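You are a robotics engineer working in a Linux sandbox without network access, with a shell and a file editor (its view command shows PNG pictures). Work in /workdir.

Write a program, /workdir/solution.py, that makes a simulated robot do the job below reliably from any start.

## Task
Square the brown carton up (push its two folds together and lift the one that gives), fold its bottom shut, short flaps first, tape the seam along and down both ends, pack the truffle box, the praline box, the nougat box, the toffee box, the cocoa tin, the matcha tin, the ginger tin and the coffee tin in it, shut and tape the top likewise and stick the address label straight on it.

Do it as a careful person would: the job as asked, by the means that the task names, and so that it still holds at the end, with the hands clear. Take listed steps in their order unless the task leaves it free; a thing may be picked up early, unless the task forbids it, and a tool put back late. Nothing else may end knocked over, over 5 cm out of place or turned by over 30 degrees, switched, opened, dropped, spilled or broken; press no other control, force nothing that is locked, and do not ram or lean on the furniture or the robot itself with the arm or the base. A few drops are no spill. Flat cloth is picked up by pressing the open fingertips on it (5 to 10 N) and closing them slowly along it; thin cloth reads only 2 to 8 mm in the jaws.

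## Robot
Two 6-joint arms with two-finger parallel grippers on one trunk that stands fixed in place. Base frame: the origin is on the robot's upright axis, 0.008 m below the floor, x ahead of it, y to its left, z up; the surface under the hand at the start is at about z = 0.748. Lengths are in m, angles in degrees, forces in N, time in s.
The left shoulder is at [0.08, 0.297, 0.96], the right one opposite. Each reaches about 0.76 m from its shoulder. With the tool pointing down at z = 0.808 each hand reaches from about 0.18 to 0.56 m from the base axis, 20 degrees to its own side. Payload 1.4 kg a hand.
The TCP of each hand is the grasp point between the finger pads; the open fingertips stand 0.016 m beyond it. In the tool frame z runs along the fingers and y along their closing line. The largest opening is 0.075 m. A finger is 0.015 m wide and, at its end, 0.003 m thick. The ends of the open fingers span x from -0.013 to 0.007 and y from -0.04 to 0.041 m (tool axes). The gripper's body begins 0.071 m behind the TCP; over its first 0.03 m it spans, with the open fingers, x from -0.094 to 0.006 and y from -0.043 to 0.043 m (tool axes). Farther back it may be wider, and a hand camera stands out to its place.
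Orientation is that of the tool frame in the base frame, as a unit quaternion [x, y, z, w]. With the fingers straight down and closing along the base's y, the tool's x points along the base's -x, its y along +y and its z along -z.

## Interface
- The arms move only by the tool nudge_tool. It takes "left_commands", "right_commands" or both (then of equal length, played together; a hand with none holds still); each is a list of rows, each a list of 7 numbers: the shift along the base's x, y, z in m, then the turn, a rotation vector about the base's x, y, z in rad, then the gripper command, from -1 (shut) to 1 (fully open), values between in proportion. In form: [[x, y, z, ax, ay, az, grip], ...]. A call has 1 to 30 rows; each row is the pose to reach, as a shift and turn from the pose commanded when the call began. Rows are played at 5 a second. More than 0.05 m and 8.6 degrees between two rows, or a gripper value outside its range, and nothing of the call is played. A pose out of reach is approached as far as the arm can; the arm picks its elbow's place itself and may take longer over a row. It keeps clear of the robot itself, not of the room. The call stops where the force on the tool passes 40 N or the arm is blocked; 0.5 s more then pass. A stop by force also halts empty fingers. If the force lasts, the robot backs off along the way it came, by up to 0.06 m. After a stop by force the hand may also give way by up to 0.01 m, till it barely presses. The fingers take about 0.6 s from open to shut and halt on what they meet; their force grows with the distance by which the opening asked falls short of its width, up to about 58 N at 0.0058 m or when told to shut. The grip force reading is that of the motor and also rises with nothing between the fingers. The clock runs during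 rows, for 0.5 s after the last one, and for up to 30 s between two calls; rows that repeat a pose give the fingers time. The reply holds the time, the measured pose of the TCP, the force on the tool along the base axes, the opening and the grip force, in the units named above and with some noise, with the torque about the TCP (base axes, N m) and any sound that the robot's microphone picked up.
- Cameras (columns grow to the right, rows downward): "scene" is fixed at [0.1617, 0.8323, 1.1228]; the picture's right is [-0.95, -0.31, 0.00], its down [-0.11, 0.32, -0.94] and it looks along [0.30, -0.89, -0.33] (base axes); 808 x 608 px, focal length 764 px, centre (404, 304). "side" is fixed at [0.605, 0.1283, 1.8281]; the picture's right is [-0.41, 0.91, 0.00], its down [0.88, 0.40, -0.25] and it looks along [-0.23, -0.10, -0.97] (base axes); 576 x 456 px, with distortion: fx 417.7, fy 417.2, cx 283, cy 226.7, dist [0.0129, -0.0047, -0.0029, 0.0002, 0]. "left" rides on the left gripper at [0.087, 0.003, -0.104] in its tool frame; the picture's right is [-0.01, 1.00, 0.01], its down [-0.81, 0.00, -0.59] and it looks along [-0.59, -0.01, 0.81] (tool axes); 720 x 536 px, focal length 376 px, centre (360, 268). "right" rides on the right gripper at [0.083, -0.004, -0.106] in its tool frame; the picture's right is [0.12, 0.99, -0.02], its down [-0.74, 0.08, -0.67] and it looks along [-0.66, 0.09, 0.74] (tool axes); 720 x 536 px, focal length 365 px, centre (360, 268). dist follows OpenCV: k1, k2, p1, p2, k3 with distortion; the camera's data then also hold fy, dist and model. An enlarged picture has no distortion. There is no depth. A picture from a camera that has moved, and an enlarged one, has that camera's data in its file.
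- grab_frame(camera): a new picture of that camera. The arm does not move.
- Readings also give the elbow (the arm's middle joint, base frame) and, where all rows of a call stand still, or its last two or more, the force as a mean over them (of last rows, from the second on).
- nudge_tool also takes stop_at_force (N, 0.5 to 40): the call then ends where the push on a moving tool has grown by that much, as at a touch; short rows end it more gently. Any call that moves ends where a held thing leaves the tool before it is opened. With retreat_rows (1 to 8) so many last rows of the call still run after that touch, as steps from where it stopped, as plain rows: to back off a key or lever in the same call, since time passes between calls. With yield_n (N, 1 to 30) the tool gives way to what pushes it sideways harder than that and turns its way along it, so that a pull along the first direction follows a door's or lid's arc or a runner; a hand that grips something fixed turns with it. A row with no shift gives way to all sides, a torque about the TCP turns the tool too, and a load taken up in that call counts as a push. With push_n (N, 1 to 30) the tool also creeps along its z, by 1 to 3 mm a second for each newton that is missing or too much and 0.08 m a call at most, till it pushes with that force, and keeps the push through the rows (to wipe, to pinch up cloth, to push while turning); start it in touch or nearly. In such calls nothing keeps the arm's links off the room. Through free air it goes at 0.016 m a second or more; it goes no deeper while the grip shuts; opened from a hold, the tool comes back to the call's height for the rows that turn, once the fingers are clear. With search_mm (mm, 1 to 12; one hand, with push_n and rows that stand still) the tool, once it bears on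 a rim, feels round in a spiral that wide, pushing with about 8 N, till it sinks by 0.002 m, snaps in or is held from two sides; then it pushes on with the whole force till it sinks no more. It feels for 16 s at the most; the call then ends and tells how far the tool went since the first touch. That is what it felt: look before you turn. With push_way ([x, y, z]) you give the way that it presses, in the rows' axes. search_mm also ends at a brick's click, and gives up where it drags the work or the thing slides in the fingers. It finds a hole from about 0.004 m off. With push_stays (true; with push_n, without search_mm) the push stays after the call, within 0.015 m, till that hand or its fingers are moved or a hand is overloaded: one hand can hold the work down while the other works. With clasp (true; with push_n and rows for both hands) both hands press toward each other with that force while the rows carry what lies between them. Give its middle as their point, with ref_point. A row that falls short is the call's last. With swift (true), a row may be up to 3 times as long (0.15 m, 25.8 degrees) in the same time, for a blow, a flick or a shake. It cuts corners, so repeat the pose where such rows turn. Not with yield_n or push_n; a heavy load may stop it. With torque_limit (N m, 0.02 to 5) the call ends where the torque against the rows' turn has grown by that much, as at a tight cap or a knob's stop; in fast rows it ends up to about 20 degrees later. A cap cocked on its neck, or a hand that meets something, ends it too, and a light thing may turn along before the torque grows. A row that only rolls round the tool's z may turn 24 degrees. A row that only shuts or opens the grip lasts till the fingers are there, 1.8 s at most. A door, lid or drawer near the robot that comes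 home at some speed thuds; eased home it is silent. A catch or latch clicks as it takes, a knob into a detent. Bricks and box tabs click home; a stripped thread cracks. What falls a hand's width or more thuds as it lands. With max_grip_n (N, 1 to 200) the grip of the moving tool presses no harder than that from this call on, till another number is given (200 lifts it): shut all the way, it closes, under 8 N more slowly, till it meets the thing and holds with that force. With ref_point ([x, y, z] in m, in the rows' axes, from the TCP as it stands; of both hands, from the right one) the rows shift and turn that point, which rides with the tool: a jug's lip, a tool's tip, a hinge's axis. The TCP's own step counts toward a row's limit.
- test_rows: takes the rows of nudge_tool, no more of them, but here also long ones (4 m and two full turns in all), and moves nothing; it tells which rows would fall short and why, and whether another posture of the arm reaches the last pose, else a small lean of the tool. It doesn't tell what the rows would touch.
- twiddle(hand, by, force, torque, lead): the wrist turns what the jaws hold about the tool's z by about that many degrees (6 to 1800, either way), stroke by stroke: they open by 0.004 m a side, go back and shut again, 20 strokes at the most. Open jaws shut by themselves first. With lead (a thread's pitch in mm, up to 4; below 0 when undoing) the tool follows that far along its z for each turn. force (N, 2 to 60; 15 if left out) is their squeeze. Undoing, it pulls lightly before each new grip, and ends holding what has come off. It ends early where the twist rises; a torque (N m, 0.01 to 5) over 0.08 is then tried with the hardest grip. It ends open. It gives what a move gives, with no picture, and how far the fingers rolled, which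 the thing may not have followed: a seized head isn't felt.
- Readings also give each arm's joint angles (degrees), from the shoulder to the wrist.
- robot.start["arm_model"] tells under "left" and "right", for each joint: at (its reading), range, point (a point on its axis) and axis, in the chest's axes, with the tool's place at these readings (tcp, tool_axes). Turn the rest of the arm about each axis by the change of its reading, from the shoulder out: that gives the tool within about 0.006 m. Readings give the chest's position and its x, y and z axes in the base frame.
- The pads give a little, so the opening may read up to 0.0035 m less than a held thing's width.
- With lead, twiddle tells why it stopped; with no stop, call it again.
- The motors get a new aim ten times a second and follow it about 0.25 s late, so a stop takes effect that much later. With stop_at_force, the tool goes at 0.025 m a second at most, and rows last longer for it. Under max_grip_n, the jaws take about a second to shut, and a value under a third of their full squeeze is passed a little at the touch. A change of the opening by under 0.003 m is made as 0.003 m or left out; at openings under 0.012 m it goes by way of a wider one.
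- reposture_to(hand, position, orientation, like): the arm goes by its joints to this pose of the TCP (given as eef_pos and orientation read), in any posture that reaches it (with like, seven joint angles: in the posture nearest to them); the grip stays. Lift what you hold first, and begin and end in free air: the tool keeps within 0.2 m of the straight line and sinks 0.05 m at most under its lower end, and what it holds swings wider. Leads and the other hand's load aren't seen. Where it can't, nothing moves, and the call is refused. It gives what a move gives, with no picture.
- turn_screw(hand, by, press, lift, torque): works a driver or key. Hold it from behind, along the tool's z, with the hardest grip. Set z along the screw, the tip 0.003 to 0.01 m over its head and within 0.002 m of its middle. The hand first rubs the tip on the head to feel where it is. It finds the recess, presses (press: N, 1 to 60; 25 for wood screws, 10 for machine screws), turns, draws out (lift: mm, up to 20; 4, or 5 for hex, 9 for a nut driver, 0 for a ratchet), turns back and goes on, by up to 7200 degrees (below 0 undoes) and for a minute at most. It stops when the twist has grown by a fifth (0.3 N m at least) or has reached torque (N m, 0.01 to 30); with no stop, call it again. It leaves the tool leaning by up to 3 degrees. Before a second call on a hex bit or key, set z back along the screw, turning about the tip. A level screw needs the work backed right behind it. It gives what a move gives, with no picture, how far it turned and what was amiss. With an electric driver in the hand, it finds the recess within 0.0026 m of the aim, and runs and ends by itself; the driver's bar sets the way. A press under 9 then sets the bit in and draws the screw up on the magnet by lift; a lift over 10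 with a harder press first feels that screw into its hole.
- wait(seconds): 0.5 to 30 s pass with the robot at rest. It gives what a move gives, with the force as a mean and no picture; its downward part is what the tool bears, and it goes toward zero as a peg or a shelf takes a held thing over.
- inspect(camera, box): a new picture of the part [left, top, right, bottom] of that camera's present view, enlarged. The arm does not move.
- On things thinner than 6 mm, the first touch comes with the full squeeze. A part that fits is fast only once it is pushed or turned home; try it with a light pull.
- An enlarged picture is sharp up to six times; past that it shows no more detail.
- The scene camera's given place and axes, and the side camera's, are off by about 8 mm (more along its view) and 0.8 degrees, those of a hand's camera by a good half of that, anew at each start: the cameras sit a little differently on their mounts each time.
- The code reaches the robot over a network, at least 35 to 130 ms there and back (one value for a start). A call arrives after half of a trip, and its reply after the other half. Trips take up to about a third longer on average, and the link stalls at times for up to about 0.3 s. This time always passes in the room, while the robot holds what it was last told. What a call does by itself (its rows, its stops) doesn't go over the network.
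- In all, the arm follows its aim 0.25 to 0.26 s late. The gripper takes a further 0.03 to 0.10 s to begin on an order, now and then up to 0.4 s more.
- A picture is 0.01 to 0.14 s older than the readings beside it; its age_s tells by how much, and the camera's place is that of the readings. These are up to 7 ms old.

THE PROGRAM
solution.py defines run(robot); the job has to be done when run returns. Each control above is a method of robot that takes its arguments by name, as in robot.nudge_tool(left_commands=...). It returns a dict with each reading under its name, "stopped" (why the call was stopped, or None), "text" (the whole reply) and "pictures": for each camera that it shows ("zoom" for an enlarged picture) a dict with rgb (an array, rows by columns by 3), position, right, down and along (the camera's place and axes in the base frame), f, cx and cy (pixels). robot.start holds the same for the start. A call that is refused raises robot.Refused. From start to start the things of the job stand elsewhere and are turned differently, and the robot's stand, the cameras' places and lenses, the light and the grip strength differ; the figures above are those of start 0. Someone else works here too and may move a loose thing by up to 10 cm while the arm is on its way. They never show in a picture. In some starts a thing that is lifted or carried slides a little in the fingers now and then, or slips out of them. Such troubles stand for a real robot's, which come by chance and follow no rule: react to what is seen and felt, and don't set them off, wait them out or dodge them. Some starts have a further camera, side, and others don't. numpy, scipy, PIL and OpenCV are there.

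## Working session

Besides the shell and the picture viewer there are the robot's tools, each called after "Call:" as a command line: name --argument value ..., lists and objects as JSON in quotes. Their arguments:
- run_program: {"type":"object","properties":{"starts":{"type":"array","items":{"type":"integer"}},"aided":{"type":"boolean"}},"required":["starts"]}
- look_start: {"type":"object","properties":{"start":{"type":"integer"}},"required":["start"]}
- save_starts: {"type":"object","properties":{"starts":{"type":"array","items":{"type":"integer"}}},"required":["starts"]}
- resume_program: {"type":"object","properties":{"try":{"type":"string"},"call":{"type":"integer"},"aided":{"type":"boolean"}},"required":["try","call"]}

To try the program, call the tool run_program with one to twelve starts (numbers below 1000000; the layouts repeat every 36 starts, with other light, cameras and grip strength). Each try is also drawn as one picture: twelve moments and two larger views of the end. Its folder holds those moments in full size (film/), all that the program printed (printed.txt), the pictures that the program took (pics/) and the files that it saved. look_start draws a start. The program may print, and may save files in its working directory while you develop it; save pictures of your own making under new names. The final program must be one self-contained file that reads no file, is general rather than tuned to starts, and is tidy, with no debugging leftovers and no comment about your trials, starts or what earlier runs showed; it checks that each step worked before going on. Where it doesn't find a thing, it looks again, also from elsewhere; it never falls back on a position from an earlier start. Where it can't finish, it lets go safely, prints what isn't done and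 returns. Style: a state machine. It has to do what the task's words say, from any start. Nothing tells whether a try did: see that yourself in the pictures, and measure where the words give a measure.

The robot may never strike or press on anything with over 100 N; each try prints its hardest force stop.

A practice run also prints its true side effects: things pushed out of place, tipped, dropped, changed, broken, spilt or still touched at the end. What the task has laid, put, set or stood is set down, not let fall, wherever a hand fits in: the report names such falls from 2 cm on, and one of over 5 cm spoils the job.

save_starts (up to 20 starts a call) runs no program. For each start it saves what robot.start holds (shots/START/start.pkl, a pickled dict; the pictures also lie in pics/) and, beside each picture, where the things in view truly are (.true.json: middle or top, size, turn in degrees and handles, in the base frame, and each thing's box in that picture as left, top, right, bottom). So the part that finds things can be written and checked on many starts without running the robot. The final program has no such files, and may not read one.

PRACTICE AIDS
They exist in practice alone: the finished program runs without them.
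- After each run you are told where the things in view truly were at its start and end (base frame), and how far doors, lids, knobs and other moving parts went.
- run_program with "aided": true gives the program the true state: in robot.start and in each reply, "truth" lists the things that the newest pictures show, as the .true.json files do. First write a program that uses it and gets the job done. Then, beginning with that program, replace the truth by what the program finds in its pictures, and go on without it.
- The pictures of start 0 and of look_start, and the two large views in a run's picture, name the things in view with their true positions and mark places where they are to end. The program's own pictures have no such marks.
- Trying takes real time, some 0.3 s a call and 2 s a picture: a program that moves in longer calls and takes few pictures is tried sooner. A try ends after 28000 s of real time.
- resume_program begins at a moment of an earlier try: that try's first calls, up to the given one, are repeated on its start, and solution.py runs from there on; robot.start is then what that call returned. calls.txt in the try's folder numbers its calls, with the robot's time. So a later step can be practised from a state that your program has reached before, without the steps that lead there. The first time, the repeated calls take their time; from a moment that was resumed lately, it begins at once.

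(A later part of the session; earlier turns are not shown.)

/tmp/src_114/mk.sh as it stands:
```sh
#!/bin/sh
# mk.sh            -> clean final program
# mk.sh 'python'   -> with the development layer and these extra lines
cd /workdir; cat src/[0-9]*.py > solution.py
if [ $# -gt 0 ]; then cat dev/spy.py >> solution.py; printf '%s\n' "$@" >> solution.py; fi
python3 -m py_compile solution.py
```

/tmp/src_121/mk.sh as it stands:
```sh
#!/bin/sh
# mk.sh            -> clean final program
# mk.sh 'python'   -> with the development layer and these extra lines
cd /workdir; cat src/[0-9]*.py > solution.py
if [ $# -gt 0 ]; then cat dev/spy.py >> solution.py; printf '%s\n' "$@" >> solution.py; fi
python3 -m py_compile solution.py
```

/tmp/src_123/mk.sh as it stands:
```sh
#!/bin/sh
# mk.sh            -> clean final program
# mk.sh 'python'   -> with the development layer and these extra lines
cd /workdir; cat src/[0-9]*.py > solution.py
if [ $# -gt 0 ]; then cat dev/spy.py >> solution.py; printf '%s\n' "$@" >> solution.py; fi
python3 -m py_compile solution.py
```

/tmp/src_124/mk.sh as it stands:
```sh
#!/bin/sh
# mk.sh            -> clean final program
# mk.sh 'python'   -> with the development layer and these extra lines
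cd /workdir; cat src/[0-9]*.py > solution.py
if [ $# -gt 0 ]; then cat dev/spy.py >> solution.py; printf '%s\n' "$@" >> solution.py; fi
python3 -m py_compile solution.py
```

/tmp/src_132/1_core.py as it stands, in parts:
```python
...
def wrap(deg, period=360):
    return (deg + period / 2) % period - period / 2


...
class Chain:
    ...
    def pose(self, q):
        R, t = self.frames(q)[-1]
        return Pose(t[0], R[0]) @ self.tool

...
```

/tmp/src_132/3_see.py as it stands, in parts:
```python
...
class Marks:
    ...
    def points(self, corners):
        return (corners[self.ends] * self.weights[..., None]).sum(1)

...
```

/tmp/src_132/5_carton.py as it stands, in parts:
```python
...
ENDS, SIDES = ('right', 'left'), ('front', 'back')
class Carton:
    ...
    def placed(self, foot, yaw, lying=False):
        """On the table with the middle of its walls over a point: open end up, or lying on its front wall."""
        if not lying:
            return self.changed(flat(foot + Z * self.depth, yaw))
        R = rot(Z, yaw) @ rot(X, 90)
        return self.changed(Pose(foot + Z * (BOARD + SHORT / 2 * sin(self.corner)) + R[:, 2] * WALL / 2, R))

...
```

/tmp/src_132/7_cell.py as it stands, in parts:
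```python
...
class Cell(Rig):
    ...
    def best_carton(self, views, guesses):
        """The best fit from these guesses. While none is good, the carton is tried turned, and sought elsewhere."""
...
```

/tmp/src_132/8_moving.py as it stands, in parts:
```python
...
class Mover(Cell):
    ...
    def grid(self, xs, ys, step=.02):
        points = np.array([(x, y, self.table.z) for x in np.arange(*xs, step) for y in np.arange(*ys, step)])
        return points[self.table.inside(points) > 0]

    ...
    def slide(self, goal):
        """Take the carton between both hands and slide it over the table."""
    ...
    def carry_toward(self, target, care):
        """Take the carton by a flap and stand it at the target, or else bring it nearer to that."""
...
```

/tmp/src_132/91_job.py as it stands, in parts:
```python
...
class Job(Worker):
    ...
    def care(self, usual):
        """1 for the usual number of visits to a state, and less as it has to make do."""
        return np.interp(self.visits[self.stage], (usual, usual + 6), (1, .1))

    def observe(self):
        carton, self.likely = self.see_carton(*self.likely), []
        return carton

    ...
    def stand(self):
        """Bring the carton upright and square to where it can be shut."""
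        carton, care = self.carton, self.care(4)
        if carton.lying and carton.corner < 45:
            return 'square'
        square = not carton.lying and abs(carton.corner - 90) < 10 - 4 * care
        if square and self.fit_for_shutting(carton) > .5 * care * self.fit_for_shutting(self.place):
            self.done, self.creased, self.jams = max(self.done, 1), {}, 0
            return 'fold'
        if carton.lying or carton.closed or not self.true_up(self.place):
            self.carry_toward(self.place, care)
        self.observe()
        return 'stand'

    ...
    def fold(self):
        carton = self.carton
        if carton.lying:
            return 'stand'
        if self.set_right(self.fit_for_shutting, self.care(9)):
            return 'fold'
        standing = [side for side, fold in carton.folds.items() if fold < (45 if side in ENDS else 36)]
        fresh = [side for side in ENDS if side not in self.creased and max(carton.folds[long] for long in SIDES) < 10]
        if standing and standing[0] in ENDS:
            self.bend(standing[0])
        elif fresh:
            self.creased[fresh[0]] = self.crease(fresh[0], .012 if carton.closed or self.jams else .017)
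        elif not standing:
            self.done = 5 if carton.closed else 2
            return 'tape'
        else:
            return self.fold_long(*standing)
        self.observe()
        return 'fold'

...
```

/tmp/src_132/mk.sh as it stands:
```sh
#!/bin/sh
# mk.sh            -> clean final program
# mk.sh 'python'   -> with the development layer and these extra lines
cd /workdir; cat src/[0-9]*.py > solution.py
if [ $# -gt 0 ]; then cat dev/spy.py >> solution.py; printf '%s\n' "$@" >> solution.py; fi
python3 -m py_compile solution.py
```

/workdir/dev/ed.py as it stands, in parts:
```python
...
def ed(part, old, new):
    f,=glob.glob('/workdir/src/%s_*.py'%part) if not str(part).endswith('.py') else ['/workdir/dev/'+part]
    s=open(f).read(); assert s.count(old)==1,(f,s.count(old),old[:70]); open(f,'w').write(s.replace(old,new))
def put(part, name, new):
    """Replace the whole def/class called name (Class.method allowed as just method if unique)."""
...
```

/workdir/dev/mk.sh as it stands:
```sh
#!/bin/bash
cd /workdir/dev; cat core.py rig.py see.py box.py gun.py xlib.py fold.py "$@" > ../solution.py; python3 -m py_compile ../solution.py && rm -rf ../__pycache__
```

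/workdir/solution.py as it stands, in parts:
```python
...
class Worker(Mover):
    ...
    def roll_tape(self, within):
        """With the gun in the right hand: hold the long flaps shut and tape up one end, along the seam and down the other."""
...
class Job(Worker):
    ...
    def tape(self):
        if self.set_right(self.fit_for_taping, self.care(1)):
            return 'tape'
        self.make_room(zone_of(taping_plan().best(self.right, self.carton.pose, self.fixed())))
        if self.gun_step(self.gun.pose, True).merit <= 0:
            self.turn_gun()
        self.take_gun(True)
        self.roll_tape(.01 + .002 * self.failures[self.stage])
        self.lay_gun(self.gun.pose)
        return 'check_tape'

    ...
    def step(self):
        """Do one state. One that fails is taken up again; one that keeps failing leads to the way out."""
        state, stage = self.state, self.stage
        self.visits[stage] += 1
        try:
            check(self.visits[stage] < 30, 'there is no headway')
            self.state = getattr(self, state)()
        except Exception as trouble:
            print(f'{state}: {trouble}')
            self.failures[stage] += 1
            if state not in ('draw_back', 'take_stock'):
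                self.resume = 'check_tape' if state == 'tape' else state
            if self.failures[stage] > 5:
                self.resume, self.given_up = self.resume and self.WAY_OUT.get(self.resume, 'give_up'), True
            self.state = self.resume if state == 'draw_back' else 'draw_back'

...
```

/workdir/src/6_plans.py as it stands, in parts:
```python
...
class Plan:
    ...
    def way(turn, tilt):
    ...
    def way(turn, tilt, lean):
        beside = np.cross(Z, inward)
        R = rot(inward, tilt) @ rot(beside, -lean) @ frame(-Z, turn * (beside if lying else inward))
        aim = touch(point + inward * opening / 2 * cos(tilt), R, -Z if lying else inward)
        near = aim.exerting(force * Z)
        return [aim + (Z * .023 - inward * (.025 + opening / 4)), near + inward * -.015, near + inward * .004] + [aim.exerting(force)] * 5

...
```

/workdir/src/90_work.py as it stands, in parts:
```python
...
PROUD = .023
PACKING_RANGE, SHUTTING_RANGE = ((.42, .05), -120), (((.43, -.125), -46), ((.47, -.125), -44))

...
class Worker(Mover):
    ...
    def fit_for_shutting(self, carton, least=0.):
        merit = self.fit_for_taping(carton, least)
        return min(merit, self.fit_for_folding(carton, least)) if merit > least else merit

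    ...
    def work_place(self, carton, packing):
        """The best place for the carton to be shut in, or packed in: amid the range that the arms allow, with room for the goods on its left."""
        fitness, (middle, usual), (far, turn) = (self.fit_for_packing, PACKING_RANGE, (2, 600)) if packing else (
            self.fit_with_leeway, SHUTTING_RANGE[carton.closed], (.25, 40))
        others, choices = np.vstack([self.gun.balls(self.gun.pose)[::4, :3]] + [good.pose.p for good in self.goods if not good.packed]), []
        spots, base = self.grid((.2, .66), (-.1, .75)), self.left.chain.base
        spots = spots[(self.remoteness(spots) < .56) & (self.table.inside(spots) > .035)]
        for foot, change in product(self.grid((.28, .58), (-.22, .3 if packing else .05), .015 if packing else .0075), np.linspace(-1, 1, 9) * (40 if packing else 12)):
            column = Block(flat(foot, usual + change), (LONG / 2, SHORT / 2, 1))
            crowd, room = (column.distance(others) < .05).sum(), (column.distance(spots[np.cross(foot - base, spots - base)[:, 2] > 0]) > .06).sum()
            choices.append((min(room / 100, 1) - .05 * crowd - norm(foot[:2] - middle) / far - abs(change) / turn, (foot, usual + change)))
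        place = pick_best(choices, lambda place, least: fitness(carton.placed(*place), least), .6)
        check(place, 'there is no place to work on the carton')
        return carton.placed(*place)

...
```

```bash
cd /workdir; cat src/7_cell.py; sed -n 1,60p src/5_carton.py
```

```text
# ---------------------------------------------------------------- knowing where things are

TABLE_ABOUT = .745


def check(condition, trouble):
    if not condition:
        raise Trouble(trouble)


def spread(Q, first, count):
    """So many postures that differ most from each other, in a short order."""
    chosen = [first]
    for _ in range(count):
        chosen.append(Q[np.min([np.linalg.norm((Q - q) * (1, 1, 1, 1, 1.3, .6), axis=1) for q in chosen], 0).argmax()])
    order = [chosen.pop(0)]
    while chosen:
        order.append(chosen.pop(int(np.argmin([np.abs(q - order[-1]).max() for q in chosen]))))
    return order[1:]


def raised(arm, yaw, lean=0, out=.27, z=1.):
    """A pose well above the table, at a bearing from the arm's base."""
    return Pose(vec(*arm.chain.base[:2], z) + heading(yaw) * out, rot(Z, yaw) @ rot(Y, -lean) @ DOWN)


class Cell(Rig):
    """The robot, with what it has seen of the things around it."""

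    def __init__(self, robot):
        super().__init__(robot, robot.start['arm_model'])
        self.goods, self.gun, self.feeder, self.card = all_goods(), Gun('tape gun'), Feeder('label feeder'), Card('card')
        self.table, self.carton, self.likely, self.unknown = None, None, [], []
        self.views, self.scene_error, self.doubts = [], Pose(), 0
        self.mounts = {arm: View(robot.start['pictures'][arm.name], [], arm).mount for arm in self.arms}

    def loose(self):
        """The things that stand on the table and may be put elsewhere."""
        things = [good for good in self.goods if not good.packed] + [self.gun]
        return [thing for thing in things if thing.pose and thing not in (self.left.held, self.right.held)]

    def fixed(self):
        return [block for thing in (self.table, self.feeder, self.card) if thing.pose for block in thing.blocks()]

    def blocks(self, *without):
        things = [thing for thing in self.loose() + [self.carton] if thing not in without]
        return self.fixed() + self.unknown + [block for thing in things for block in thing.blocks()]

    def look(self, arm=None):
        """A new picture from a hand's camera, or from the scene camera."""
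        camera = arm.name if arm else 'scene'
        view = View(self.call('grab_frame', camera=camera)['pictures'][camera], self.arms, arm)
        if not arm:
            view.pose = view.given @ self.scene_error
        return view

    def screens(self):
        """What may hide the small things."""
        return self.carton.solids() + (self.card.solids(self.card.pose) if self.card.pose else [])

    def peer(self, arm=None):
        """A new picture for finding small things."""
        view = self.look(arm)
        view.hide_behind(self.screens())
        return view

    def viewpoints(self, arm, target, distances, blocks, steep=.5):
        """Postures in which the hand's camera sees a point over its fingers."""
        mount = self.mounts[arm]
        sight = mount.R @ unit(vec(0, -.25, 1))
        R = ATTITUDES[(ATTITUDES @ sight)[:, 2] < -steep]
        P = np.vstack([target - R @ (mount.p + sight * distance) for distance in distances])
        Q, margin = arm.chain.solve_all(P, np.tile(R, (len(distances), 1, 1)))
        Q = Q[margin > 10]
        Q = Q[self.space(arm, blocks, Arm.FULL, bool(self.other(arm).held)).gaps(Q) > .018] if len(Q) else Q
        check(len(Q), f'the {arm.name} hand finds no place to look from')
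        return Q

    def aim_camera(self, arm, target, cost):
        """Bring a hand to the posture of least cost from which it sees a point."""
        self.move(arm, arm.chain.pose(min(self.viewpoints(arm, target, (.22, .3), self.blocks()), key=cost)), Arm.FULL)

    def overview(self):
        """Pictures of the whole table."""
        views, low = [], [Block(Pose((.6, 0, TABLE_ABOUT)), (.45, .9, .11))]
        for how in [(yaw, 0, .3, 1.) for yaw in (35, 0, -35)] + [(yaw, 15, .32, 1.08) for yaw in (-30, -5, 25)]:
            self.travel({arm: raised(arm, *how) for arm in self.arms}, low, Arm.FULL)
            views += [self.look(arm) for arm in self.arms]
        return views + [self.look()], low

    def calibrate(self):
        """Find the flat carton, look at it from many postures and work out the errors of arms and cameras from that."""
        views, low = self.overview()
        brown, sheet = votes(views, BROWN, TABLE_ABOUT), oblong(-1, 1, -1, 1) * (LONG + SHORT, WALL + 2 * FLAP) / 2
        place, yaw, score = seek([(brown, filled(sheet * .95), 1), (brown, border(sheet * 1.12), -.5)], range(-150, -29, 3))
        check(score > .5, 'the flat carton is not in sight')
        low += [Block(Pose((place[0] + .37, 0, .9)), (.2, .6, .17)), Block(Pose((.5, place[1] * .7, 1)), (.5, .015, .5))]
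        tours = [spread(self.viewpoints(arm, place + vec(0, arm.side * .06, TABLE_ABOUT), (.26, .31, .36), low, .55), arm.q, 8)
                 for arm in self.arms]
        for postures in zip(*tours):
            self.travel({arm: arm.chain.pose(q) for arm, q in zip(self.arms, postures)}, low[:2])
            views += [self.look(arm) for arm in self.arms]

        def cameras(x):
            errors = dict(zip(self.arms, x[4:34].reshape(2, -1)))
            return [v.arm.camera(v.read_q, v.mount, errors[v.arm]) if v.arm else v.given @ twist(x[34:]) for v in views]

        flat_carton, doubt = Carton(corner=2), np.r_[np.radians([1, .7, .7, 2, 2, 3]), np.repeat([.007, .004, .007], 3)]
        fit = Fit(lambda x: flat_carton.placed(x[:3], x[3], True).solids(), np.r_[place[:2], TABLE_ABOUT, yaw, np.zeros(36)],
                  np.r_[.03, .03, .015, 5, doubt, doubt, .006, .006, [.012] * 4], views, (45, 30, 18, 10, 6, 4, 3), 16, cameras)
        check(fit.share > .5, 'the pictures of the flat carton do not agree')
        for arm, errors in zip(self.arms, fit.x[4:34].reshape(2, -1)):
            arm.calibrate(errors)
        for view, pose in zip(views, cameras(fit.x)):
            view.pose = pose
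        self.scene_error, self.carton = twist(fit.x[34:]), flat_carton.placed(fit.x[:3], fit.x[3], True)
        self.table = Table(views, fit.x[2])
        return views

    def in_sight(self, views, height):
        """The cells of the table over which two pictures show this height."""
        points = CELLS + Z * (self.table.z + height)
        return (self.table.inside(CELLS) > -.03) & (sum(view.shows(points, view.project(points)) for view in views) > min(len(views) - 1, 1))

    def find(self, thing, views, allowed=True):
        """Seek a thing on the table. A good is sought where nothing else stands."""
        allowed = allowed & (self.table.inside(CELLS) > -.03)
        if isinstance(thing, Good):
            allowed &= self.in_sight(views, .02)
            for block in [block for other in self.loose() if other.name != thing.name for block in other.blocks()]:
                allowed &= block.distance(CELLS + Z * (self.table.z + .02)) > .012
        return thing.find(views, self.table.z, allowed)

    def tour(self, arm, target):
        """Pictures of a point from four sides."""
        for q in spread(self.viewpoints(arm, target, (.32, .4), self.blocks()), arm.q, 4):
            self.move(arm, arm.chain.pose(q), Arm.FULL)
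            yield self.peer(arm)

    def review_goods(self):
        """Look the goods over, and follow those that have got elsewhere."""
        goods, self.unknown = [thing for thing in self.loose() if thing is not self.gun], []
        views = [*self.tour(self.left, np.mean([good.pose.p for good in goods], 0)), self.peer()] if goods else []
        for good in goods:
            trial, near = copy(good), np.linalg.norm((CELLS - good.pose.p)[..., :2], axis=2) < .14
            if (trial.refine(views, good.pose) or self.find(trial, views, near)) and norm(trial.pose.p - good.pose.p) > .01:
                good.pose, good.lying = trial.pose, trial.lying

    def search(self, thing, arm, around):
        """Look for a thing from several sides, around a point and then on toward the carton."""
        views = []
        for target in np.linspace(around, self.carton.foot, 3, endpoint=False):
            for view in self.tour(arm, target):
                views += [view] if views else [view, self.peer()]
                if len(views) > 2 and self.find(thing, views):
                    return
            thing.upset = True
        raise Trouble(f'the {thing.name} is not to be found')

    def relocate(self, thing, arm, guess):
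        """Measure a thing from a hand, and search for it if it is not near a guess. Tells whether it was."""
        thing.pose = guess
        there = thing.refine([self.peer(arm)], guess)
        if not there:
            self.search(thing, arm, guess.p)
        return there

    def confirm(self, thing, arm):
        """Measure a thing from the hand that is about to take it. Returns how it lies against where it was thought to."""
        thought = thing.pose
        check(self.relocate(thing, arm, thought), f'the {thing.name} was not where it had been')
        check(norm(thing.pose.p - thought.p) < .015 and angle(thing.pose.R, thought.R) < 12, f'the {thing.name} has shifted')
        return thing.pose @ thought.inv()

    def fit_carton(self, views, guess, handicap=0.):
        """How well the pictures bear out a carton near a guess (over 1 where they do), that carton and the cameras' places."""
        def carton(x):
            return guess.changed(None, x[4], **dict(zip(guess.folds, x[5:]))).placed(x[:3], x[3], guess.lying)

        fit = Fit(lambda x: carton(x).solids(), [*guess.middle[:2], self.table.z, guess.pose.yaw, guess.corner, *guess.folds.values()],
                  [.02, .02, .002, 8, .01 if guess.closed else 12, 6, 6, 6, 6], views, (36, 24, 16, 10, 6, 4, 3))
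        return fit.overlap(BROWN) + .4 * fit.share - handicap, carton(fit.x), fit.cameras

    def seek_carton(self, views, carton):
        """Guesses of such a carton anywhere on the table, standing or lying."""
        rigid, guesses = carton.closed or min(carton.folds.values()) > 45, []
        for lying, corner in ((False, 90), (True, 90))[:1 + carton.closed] if rigid else ((False, 80), (True, 75), (True, 35), (True, 3)):
            model = carton.changed(None, corner).placed(vec(0, 0, 0), 0, lying)
            high = model.points().max(0)
            brown, outline = votes(views, BROWN, self.table.z + high[2] * .6), oblong(-1, 1, -1, 1) * high[:2]
            probes, allowed = [(brown, filled(outline * .85), 1), (brown, border(outline * 1.2), -.5)], self.in_sight(views, high[2] * .6)
            for yaws in np.arange(-180, 0, 6).reshape(5 if corner > 45 else 3, -1):
                place, yaw, _ = seek(probes, yaws, allowed)
                guesses.append(model.placed(place + Z * self.table.z, carton.pose.yaw + wrap(yaw - carton.pose.yaw, 180), lying))
        return guesses

    def best_carton(self, views, guesses):
        """The best fit from these guesses. While none is good, the carton is tried turned, and sought elsewhere."""
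        def best(cartons, *fits, handicap=0.):
            return max([*fits, *(self.fit_carton(views, carton, handicap) for carton in cartons)], key=lambda fit: fit[0])

        def turned(carton):
            return [carton.placed(carton.foot, carton.pose.yaw + turn, carton.lying) for turn in (0, -25, 25, -50, 50)]

        def elsewhere():
            return [carton for kind in {guess.closed: guess for guess in guesses[::-1]}.values() for carton in self.seek_carton(views, kind)]

        fit = best(guesses)
        for more in (lambda: turned(guesses[0]), elsewhere, lambda: turned(fit[1])):
            if fit[0] < 1.13:
                fit = best(more(), fit)
        for side in fit[1].folds:
            low, high = np.percentile([guess.folds[side] for guess in guesses], (0, 100))
            if high - low > 10:
                fit = best([fit[1].changed(**{side: fold}) for fold in np.arange(low, min(high - 5, 65), 14)], fit, handicap=.04)
        return fit

    def see_carton(self, *others):
        """Look at the carton from both sides and measure it, beginning at the thought state and at other likely ones."""
        carton, arms = self.carton, [arm for arm in self.arms if not arm.held]
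        for outward, enough in ((-5, 1.04), (20, 1), (5, .97)):
            target, halos, goals = carton.points().mean(0), [guess.halo() for guess in (carton, *others)], {}
            blocks = self.blocks() + halos[:1] + [Block(Pose((.5, np.clip(target[1], -.08, .08), 1)), (.5, .03, .5))]
            for arm in arms:
                Q, usual = self.viewpoints(arm, target, (.36, .42), blocks), arm.solve(raised(arm, arm.side * outward, 20, .3, 1.1))[0]
                goals[arm] = arm.chain.pose(Q[np.linalg.norm((Q - usual) * (2, 1, 1, 1, 1, .5), axis=1).argmin()])
            self.travel(goals, self.blocks(), Arm.FULL, shunned=halos)
            *_, scene = views = [self.look(arm) for arm in arms] + [self.look()]
            scene.doubt = scene.doubt * (1 + len(arms))
            quality, carton, cameras = self.best_carton(views, list(dict.fromkeys((self.carton, carton, *others))))
            if quality > enough:
                self.carton, self.views, self.scene_error = carton, views, scene.given.inv() @ cameras[scene]
                scene.pose = cameras[scene]
                return carton
        raise Trouble('the carton is not to be made out')

    def confirm_carton(self, hand=None, within=.016):
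        """With the hands where they are, make sure that the carton has stayed in its place. Returns it as one of them sees it.

        A difference that comes again after a new measurement lies with the cameras, so more is allowed then.
        """
        views = {arm: self.look(arm) for arm in (*self.arms, None) if not arm or arm.held is not self.gun}
        quality, carton, cameras = self.fit_carton(list(views.values()), self.carton)
        if quality < .95 - .07 * self.doubts or np.abs(carton.points() - self.carton.points())[:, :2].max() > within + .006 * self.doubts:
            self.doubts += 1
            raise Trouble('the carton has shifted')
        self.doubts, carton = 0, carton.changed(views[hand].pose @ cameras[views[hand]].inv() @ carton.pose)
        return carton.placed(vec(*carton.foot[:2], self.table.z), carton.pose.yaw, carton.lying)

    def move(self, arm, pose, opening=None, swept=None):
        """Bring one hand to a pose. The other one makes way if it is idle. The gun may sag, so it passes the feeder high up."""
        other, goals = self.other(arm), {arm: pose}
        swept = swept or arm.balls(arm.solve(pose)[0], arm.hand(opening))
        if not other.busy and gap_between(swept, other.balls())[0] < .02:
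            goals[other] = raised(other, other.side * 35)
        sag = [Block(block.pose + Z * .08, block.half) for block in self.feeder.blocks()] if arm.held is self.gun else []
        self.travel(goals, self.blocks(), {arm: opening}, shunned=sag)

    def approach(self, *steps, opening=None):
        """Bring hands to where their steps begin."""
        if len(steps) == 1:
            self.move(steps[0].arm, steps[0].aims[0].pose, opening, steps[0].swept)
        else:
            self.travel({step.arm: step.aims[0].pose for step in steps}, self.blocks(), opening)
        self.settle(*(step.arm for step in steps))


# ---------------------------------------------------------------- the carton

LONG, SHORT, WALL, FLAP, BOARD, SLOT = .23, .16, .101, .08, .0035, .0043
ENDS, SIDES = ('right', 'left'), ('front', 'back')


class Carton:
    """The carton. Its frame lies amid the hinges of the open end, z out of that end, x toward the right wall."""

    def __init__(self, pose=Pose(), corner=90, closed=False, folds=None):
        self.pose, self.corner, self.closed = pose, corner, closed
        self.folds = dict.fromkeys(ENDS + SIDES, 0) | (folds or {})
        self.depth = WALL + (BOARD if closed else FLAP)

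    def changed(self, pose=None, corner=None, **folds):
        return Carton(pose or self.pose, corner or self.corner, self.closed, self.folds | folds)

    def placed(self, foot, yaw, lying=False):
        """On the table with the middle of its walls over a point: open end up, or lying on its front wall."""
        if not lying:
            return self.changed(flat(foot + Z * self.depth, yaw))
        R = rot(Z, yaw) @ rot(X, 90)
        return self.changed(Pose(foot + Z * (BOARD + SHORT / 2 * sin(self.corner)) + R[:, 2] * WALL / 2, R))

    def facing(self, yaw):
        """The same standing carton, with its walls named so that its frame is turned about this far."""
        if abs(wrap(self.pose.yaw - yaw)) < 90:
            return self
        return self.changed(self.pose @ flat((0, 0, 0), 180), **dict(zip(ENDS[::-1] + SIDES[::-1], self.folds.values())))

    @property
    def lying(self):
        return self.pose.R[2, 2] < .7

    @property
    def collapsed(self):
        return self.corner < 6

    @property
    def middle(self):
        return self.pose @ vec(0, 0, -WALL / 2)

    @property
    def foot(self):
        return vec(*self.middle[:2], self.points()[:, 2].min())

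    def points(self):
        """Points all over the room that it takes."""
        u, v, w = np.mgrid[-.5:.5:8j, -.5:.5:6j, -self.depth:FLAP * cos(min(self.folds.values())):8j].reshape(3, -1)
        return self.pose @ np.column_stack([u * (LONG + 2 * BOARD) + v * SHORT * cos(self.corner),
                                            v * (SHORT * sin(self.corner) + 2 * BOARD), w])

    def hinge(self, side):
        """Frame on the middle of a flap's hinge, x out of the wall, and half the hinge's length."""
        across, sign = heading(self.corner), 1 if side in ('right', 'back') else -1
        if side in SIDES:
            return self.pose @ flat(sign * across * SHORT / 2, sign * 90), LONG / 2
        return self.pose @ flat(vec(sign * LONG / 2, 0, -BOARD), self.corner - sign * 90), SHORT / 2
```

```bash
cd /workdir; dev/q <<'E'
from ed import *
ed(7,'''        """Look at the carton from both sides and measure it, beginning at the thought state and at other likely ones."""
''','''        """Look at the carton from both sides and measure it, beginning at the thought state and at other likely ones.

        A poorer fit will do where it agrees with the one before, from other pictures.
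        """
''')
ed(7,"for outward, enough in ((-5, 1.04), (20, 1), (5, .97)):","for outward, *enough in ((-5, 1.04, 1.04), (20, 1, .95), (5, .97, .88)):")
ed(7,"""            quality, carton, cameras = self.best_carton(views, list(dict.fromkeys((self.carton, carton, *others))))
            if quality > enough:
""","""            before, (quality, carton, cameras) = carton, self.best_carton(views, list(dict.fromkeys((self.carton, carton, *others))))
            if quality > enough[bool(np.abs(carton.points() - before.points()).max() < .01)]:
""")
put(91,'Job.set_right','''    @property
    def beyond(self):
        """A little past that place, since the carton trails the hands that bring it there."""
        carton, place = self.carton, self.place
        return carton.placed(place.foot + np.clip(place.foot - carton.foot, -.003, .003) * (1, 1, 0),
                             place.pose.yaw + np.clip(wrap(place.pose.yaw - carton.pose.yaw, 180), -2, 2))

    def fitness(self, care):
        """What the carton's place is judged by before it is folded: at first by the taping too."""
        return self.fit_for_shutting if care > .6 else self.fit_for_folding

    def set_right(self, fitness, care):
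        """Bring the carton back to its place if it has strayed too far: by a long flap while one stands. Tells whether it had."""
        if fitness(self.carton) > .35 * care * fitness(self.place):
            return False
        if min(self.carton.folds[side] for side in SIDES) < 20:
            self.carry_toward(self.beyond, care)
        else:
            self.slide(self.beyond)
        self.observe()
        return True
''')
ed(91,"""        if square and self.fit_for_shutting(carton) > .5 * care * self.fit_for_shutting(self.place):
""","""        if square and self.fitness(care)(carton) > .5 * care * self.fitness(care)(self.place):
""")
ed(91,"""            self.carry_toward(self.place, care)
        self.observe()
        return 'stand'""","""            self.carry_toward(self.beyond if carton.closed else self.place, care)
        self.observe()
        return 'stand'""")
E
sed -n 24,52p src/91_job.py; src/mk.sh; dev/dr.sh 0 1 2 3 4 5 6 7 8 9 10 11 12 13 14 15 16 17 23 29 | cut -c1-300
```

```text
    def observe(self):
        carton, self.likely = self.see_carton(*self.likely), []
        return carton

    @property
    def place(self):
        """Where the carton is to stand for the step at hand."""
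        return self.places[np.clip(self.done - 2, 0, 2)]

    @property
    def beyond(self):
        """A little past that place, since the carton trails the hands that bring it there."""
        carton, place = self.carton, self.place
        return carton.placed(place.foot + np.clip(place.foot - carton.foot, -.003, .003) * (1, 1, 0),
                             place.pose.yaw + np.clip(wrap(place.pose.yaw - carton.pose.yaw, 180), -2, 2))

    def fitness(self, care):
        """What the carton's place is judged by before it is folded: at first by the taping too."""
        return self.fit_for_shutting if care > .6 else self.fit_for_folding

    def set_right(self, fitness, care):
        """Bring the carton back to its place if it has strayed too far: by a long flap while one stands. Tells whether it had."""
        if fitness(self.carton) > .35 * care * fitness(self.place):
            return False
        if min(self.carton.folds[side] for side in SIDES) < 20:
            self.carry_toward(self.beyond, care)
        else:
            self.slide(self.beyond)
1 ok cpu 43 sim 1670 g g g D g g GUN1(.37,-.67,28) prepare:.1/21s C(.44,-.14,-46) g S(.43,-.13,-76) turn_over:.4/5s C(.43,.05,-120) set_up:.3 pack:.3 C(.47,-.13,-42)
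3 ok cpu 50 sim 1613 g g GUN1(.53,-.54,36)/11s C(.43,-.13,-46) g S(.43,-.13,-76) turn_over:.4/6s C(.36,.04,-116) pack:.3 C(.47,-.13,-42) S(.40,-.04,-27)/21s
5 ok cpu 34 sim 1659 g g g GUN1(.56,-.51,36)/12s S(.46,.02,-80) C(.41,.01,-80) C(.43,-.13,-46) stand:.5 g g S(.43,-.13,-76) turn_over:.4/6s C(.42,.05,-120) set_up:.3 pack:.3 C(.47,-.13,-42) S(.40,-.10,-57)
7 ok cpu 32 sim 1675 g g g g GUN1(.34,-.71,20)/11s S(.46,-.04,-94) C(.41,-.04,-94) C(.43,-.13,-46) stand:.5 g S(.43,-.13,-76) turn_over:.4/6s C(.42,.05,-120) set_up:.3 pack:.3 C(.47,-.13,-42)
9 ok cpu 38 sim 1675 g g g TOW(65,0) D GUN1(.32,-.70,20)/16s C(.42,-.13,-46) S(.43,-.13,-76) turn_over:.4/6s C(.40,.02,-120) set_up:.5 g pack:.3 C(.47,-.13,-42) S(.40,-.04,-72) label:.4/3s
11 ok cpu 35 sim 1643 g g g g g GUN1(.48,-.46,44) prepare:.4/17s square:.4 C(.45,-.14,-46) g gather:.3 S(.43,-.13,-76) turn_over:.4/5s C(.43,.05,-120) set_up:.3 pack:.3 C(.47,-.13,-42)
13 ok cpu 59 sim 1671 g g g GUN1(.43,-.65,20) prepare:.5/41s C(.48,-.13,-43) g g D g g gather:.0 S(.43,-.13,-76) turn_over:.4/4s C(.46,.05,-120) pack:.3 C(.48,-.13,-42) fold:.5
15 ok cpu 84 sim 1668 g g D g D g D g D g g g GUN1(.44,-.65,20) prepare:.0/66s square:.4 C(.48,-.12,-43) g S(.49,-.13,-76) turn_over:.4/4s C(.46,.05,-120) pack:.3 C(.48,-.13,-42) fold:.5
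17 ok cpu 37 sim 1746 g g g g GUN1(.42,-.53,36)/13s square:.3 S(.55,.17,-93) C(.50,.17,-93) C(.42,-.13,-46) stand:.4 g g S(.43,-.13,-76) turn_over:.4/5s C(.42,.05,-120) set_up:.4 pack:.3 C(.47,-.13,-42) S(.52,-.10,-42) S(.46,-.04,-42) return_gun:.5
29 ok cpu 59 sim 1736 g GUN1(.43,-.59,28)/37s C(.48,-.12,-43) stand:.4 g D g g D g D g g D g D g g gather:.0/4s S(.49,-.13,-76) turn_over:.4/4s C(.46,.05,-120) pack:.3 C(.48,-.13,-42) fold:.5 S(.49,-.04,-42)
0 ok cpu 89 sim 1629 g g TOW(20,0) D GUN1(.29,-.45,36)/62s S(.43,-.04,-89) C(.38,-.04,-89) C(.42,-.13,-46) stand:.5 g S(.43,-.13,-76) turn_over:.4/7s C(.42,.05,-120) set_up:.3 pack:.3/3s C(.44,-.15,-48)
2 ok cpu 51 sim 1848 g g g g GUN1(.29,-.58,20) D g D g g prepare:.0/23s square:.3 S(.52,.05,-83) C(.47,.04,-83) C(.44,-.13,-46) stand:.4 g g g g g gather:.4 S(.43,-.13,-76) turn_over:.4/5s C(.44,.04,-96) pack:.2 C(.47,-.13,-42) S(.46,-.16,-72) label:.4/7s S(.46,-.07,-72)
4 ok cpu 40 sim 1721 g g g g g GUN1(.25,-.60,4)/16s S(.43,.11,-69) C(.38,.09,-69) C(.42,-.13,-46) stand:.4 g S(.43,-.13,-76) turn_over:.4/7s C(.42,.05,-120) set_up:.3 pack:.3 C(.47,-.13,-42) S(.43,-.10,-42)
6 ok cpu 29 sim 1624 g g GUN1(.47,-.62,28)/10s C(.43,-.13,-46) g g S(.43,-.13,-76) turn_over:.4/5s C(.42,.05,-120) set_up:.3 pack:.3 C(.47,-.13,-42)
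8 ok cpu 34 sim 1693 g g g GUN1(.49,-.61,28)/11s S(.46,-.01,-88) C(.41,-.01,-88) C(.43,-.13,-46) stand:.5 S(.43,-.13,-76) turn_over:.4/6s C(.42,.05,-120) set_up:.3 pack:.3 C(.47,-.13,-42) S(.46,-.10,-57)
10 ok cpu 41 sim 1747 g g g g g GUN1(.44,-.65,20) prepare:.5/19s S(.46,.05,-85) S(.49,.02,-85) C(.44,.02,-85) C(.42,-.13,-46) stand:.5 g g S(.43,-.13,-76) turn_over:.4/6s C(.42,.05,-120) set_up:.3 pack:.3/3s C(.47,-.13,-42)
12 ok cpu 34 sim 1637 g g GUN1(.47,-.62,20)/13s S(.46,-.01,-83) C(.41,-.02,-83) C(.43,-.13,-46) stand:.5 S(.43,-.13,-76) turn_over:.4/6s C(.42,.05,-120) set_up:.3 pack:.3 C(.47,-.13,-42) S(.46,-.10,-42)
14 ok cpu 39 sim 1722 g g g g g GUN1(.50,-.59,-108) g/17s S(.46,-.04,-95) C(.41,-.04,-95) C(.43,-.13,-46) stand:.5 g g S(.43,-.13,-76) turn_over:.4/6s C(.36,.04,-116) pack:.3 C(.47,-.13,-42) S(.40,-.10,-57)
16 ok cpu 29 sim 1699 g g GUN1(.44,-.59,28) square:.3 C(.43,-.12,-46) g g S(.43,-.13,-76) turn_over:.4/5s C(.40,.04,-96) C(.42,.05,-120) pack:.3 C(.47,-.13,-42) S(.46,-.04,-42)
23 ok cpu 88 sim 1948 g g g g g D g g TOW(103,-75) D GUN1(.13,-.74,-148) prepare:.1/59s S(.37,-.16,-85) g S(.43,-.10,-85) C(.38,-.10,-85) C(.42,-.13,-46) stand:.2/4s g g g gather:.3 S(.43,-.13,-76) turn_over:.4/6s g C(.33,-.03,-120) g g g g pack:.2/3s C(.47,-.08,-39) S(.46,-.10,-84) label:.4 TOW(-95
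```

```bash
cd /workdir; dev/q <<'E'
from ed import *
put(91,'Job.beyond','''    @property
    def beyond(self):
        """A little past that place if the carton is near it, since it trails the hands on a short way."""
        carton, place = self.carton, self.place
        shift, turn = (place.foot - carton.foot) * (1, 1, 0), wrap(place.pose.yaw - carton.pose.yaw, 180)
        near = abs(turn) < 15 and not carton.lying
        return carton.placed(place.foot + near * np.clip(shift, -.003, .003), place.pose.yaw + near * np.clip(turn, -2, 2))
''')
ed(91,"self.carry_toward(self.beyond if carton.closed else self.place, care)","self.carry_toward(self.beyond, care)")
ed(90,"((.47, -.125), -44))","((.475, -.128), -44))")
ed(90,"""        for foot, change in product(self.grid((.28, .58), (-.22, .3 if packing else .05), .015 if packing else .0075), np.linspace(-1, 1, 9) * (40 if packing else 12)):
""","""        feet = self.grid((.28, .58), (-.22, .3), .015) if packing else self.grid((.37, .55), (-.22, .075), .0075)[::2]
        for foot, change in product(feet, np.linspace(-1, 1, 9) * (40 if packing else 12)):
""")
ed(91,"if self.set_right(self.fit_for_shutting, self.care(9)):","if self.set_right(self.fitness(self.care(9)), self.care(9)):")
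E
sed -n 28,44p src/91_job.py; src/mk.sh; dev/dr.sh 0 18 19 20 21 22 24 25 26 27 28 30 31 32 33 34 35 23 | cut -c1-300
```

```text
    @property
    def place(self):
        """Where the carton is to stand for the step at hand."""
        return self.places[np.clip(self.done - 2, 0, 2)]

    @property
    def beyond(self):
        """A little past that place if the carton is near it, since it trails the hands on a short way."""
        carton, place = self.carton, self.place
        shift, turn = (place.foot - carton.foot) * (1, 1, 0), wrap(place.pose.yaw - carton.pose.yaw, 180)
        near = abs(turn) < 15 and not carton.lying
        return carton.placed(place.foot + near * np.clip(shift, -.003, .003), place.pose.yaw + near * np.clip(turn, -2, 2))

    def fitness(self, care):
        """What the carton's place is judged by before it is folded: at first by the taping too."""
        return self.fit_for_shutting if care > .6 else self.fit_for_folding
18 ok cpu 34 sim 1661 g GUN1(.27,-.60,4)/10s C(.43,-.13,-46) g g S(.43,-.13,-76) turn_over:.4/7s C(.42,.05,-120) set_up:.3 pack:.3 C(.48,-.13,-44) S(.49,-.13,-44)
20 ok cpu 30 sim 1711 g g GUN1(.31,-.56,20) S(.46,-.04,-93) C(.41,-.04,-93) C(.43,-.13,-46) stand:.5 g g g S(.43,-.13,-76) turn_over:.4/5s C(.42,.05,-120) set_up:.3 pack:.3 C(.48,-.13,-44) S(.46,-.10,-44)
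22 ok cpu 30 sim 1612 g g GUN1(.56,-.53,-92) g/10s C(.42,-.13,-46) g g g S(.43,-.13,-76) turn_over:.4/6s C(.42,.05,-120) set_up:.3 pack:.3 C(.48,-.13,-44)
25 ok cpu 37 sim 1728 g D g D g GUN1(.35,-.59,28) g g prepare:.1/16s S(.46,.05,-85) S(.49,.02,-85) C(.44,.02,-85) C(.44,-.14,-46) stand:.5 g g S(.43,-.16,-76) turn_over:.4/5s C(.43,.05,-120) set_up:.3 pack:.3 C(.48,-.13,-44)
27 ok cpu 28 sim 1617 g GUN1(.48,-.59,36) C(.43,-.13,-46) g g g S(.43,-.13,-76) turn_over:.4/6s C(.42,.05,-120) set_up:.3 pack:.3 C(.48,-.13,-44) S(.43,-.10,-44)
30 ok cpu 31 sim 1681 g g g g GUN1(.46,-.64,28) prepare:.5/8s S(.46,-.04,-101) C(.41,-.03,-101) C(.43,-.13,-46) stand:.5 g S(.43,-.13,-76) turn_over:.4/6s C(.42,.05,-120) set_up:.3 pack:.3 C(.48,-.13,-44) S(.46,-.10,-74) label:.4
32 ok cpu 33 sim 1637 g g GUN1(.38,-.64,28) S(.43,-.07,-99) C(.38,-.06,-99) C(.42,-.13,-46) stand:.5 S(.43,-.13,-76) turn_over:.4/6s C(.42,.05,-120) set_up:.4 pack:.3 C(.48,-.13,-44) S(.40,-.10,-74) label:.4/4s
34 ok cpu 33 sim 1721 g g g g GUN1(.30,-.35,-76) S(.46,.02,-78) C(.41,.01,-78) C(.43,-.13,-46) stand:.5 g g g S(.43,-.13,-76) turn_over:.4/6s C(.42,.05,-120) set_up:.3 pack:.3 C(.48,-.13,-44) S(.49,-.07,-44)
23 ok cpu 75 sim 1961 g g g g g D g g TOW(103,-75) D GUN1(.13,-.74,-148) prepare:.1/45s S(.37,-.16,-85) g S(.43,-.10,-85) C(.38,-.10,-85) C(.42,-.13,-46) stand:.2/4s g g g gather:.3 S(.43,-.13,-76) turn_over:.4/6s g C(.33,-.03,-120) g g g g pack:.2/3s C(.51,-.08,-41) S(.34,-.10,-71) label:.5/5s TOW(
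0 ok cpu 60 sim 1617 g g TOW(20,0) D GUN1(.29,-.45,36)/34s S(.43,-.04,-89) C(.38,-.04,-89) C(.42,-.13,-46) stand:.5 g S(.43,-.13,-76) turn_over:.4/7s C(.42,.05,-120) set_up:.3 pack:.3 C(.44,-.14,-50)
19 ok cpu 30 sim 1600 g g GUN1(.42,-.55,52) C(.43,-.13,-46) stand:.5 g S(.43,-.13,-76) turn_over:.4/6s C(.42,.05,-120) set_up:.3 pack:.3 C(.48,-.13,-44) S(.52,-.07,-44)
21 ok cpu 39 sim 1661 g g GUN1(.51,-.54,36) C(.43,-.13,-46) g g g gather:.4 S(.43,-.13,-76) turn_over:.4/5s C(.42,.05,-120) set_up:.3 pack:.3 C(.48,-.13,-44) S(.40,-.04,-59) label:.5/14s
24 ok cpu 30 sim 1720 g g GUN1(.25,-.67,-4) g g prepare:.3/10s C(.43,-.13,-46) stand:.5 g S(.43,-.13,-76) turn_over:.4/5s C(.40,.04,-96) C(.42,.05,-120) g g pack:.3 C(.48,-.13,-44)
26 ok cpu 31 sim 1697 g g GUN1(.43,-.61,28) prepare:.3/8s S(.43,-.01,-85) C(.38,-.01,-85) C(.42,-.13,-46) stand:.5 g g S(.43,-.13,-76) turn_over:.4/7s C(.42,.05,-120) set_up:.3 pack:.3 C(.48,-.13,-44) S(.49,-.07,-44)
28 ok cpu 27 sim 1581 g g GUN1(.44,-.64,28) C(.42,-.13,-46) stand:.5 g S(.43,-.13,-76) turn_over:.4/6s C(.42,.05,-120) set_up:.4 pack:.3 C(.48,-.13,-44)
31 ok cpu 31 sim 1650 g D g GUN1(.38,-.69,12) g prepare:.1/10s C(.42,-.13,-46) g D g g gather:.1 S(.43,-.13,-76) turn_over:.4/6s C(.42,.05,-120) set_up:.4 g pack:.3/3s C(.47,-.13,-44)
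33 ok cpu 36 sim 1692 g g g g GUN1(.46,-.62,28)/12s S(.43,-.01,-86) C(.38,-.01,-86) C(.42,-.13,-46) stand:.5 S(.43,-.13,-76) turn_over:.4/6s C(.42,.05,-120) set_up:.3 g pack:.3 C(.48,-.13,-44) S(.40,-.10,-74) label:.5/3s
35 ok cpu 33 sim 1684 g D g GUN1(.49,-.61,28) g prepare:.1/12s C(.43,-.13,-46) g g D g g gather:.1 S(.43,-.13,-76) turn_over:.4/5s C(.43,.05,-120) set_up:.3 pack:.3 C(.48,-.13,-44) S(.43,-.10,-44)
```

```bash
cd /workdir; dev/q <<'E'
from ed import *
ed(91,"if self.failures[stage] > 5:","if self.failures[stage] > 8:")
ed(91,"self.roll_tape(.01 + .002 * self.failures[self.stage])","self.roll_tape(.01 + .002 * min(self.failures[self.stage], 5))")
E
src/mk.sh; python3 -m pyflakes solution.py 2>&1 | head; wc solution.py
```

```text
python3.13: No module named pyflakes
  3103  20160 162981 solution.py
```

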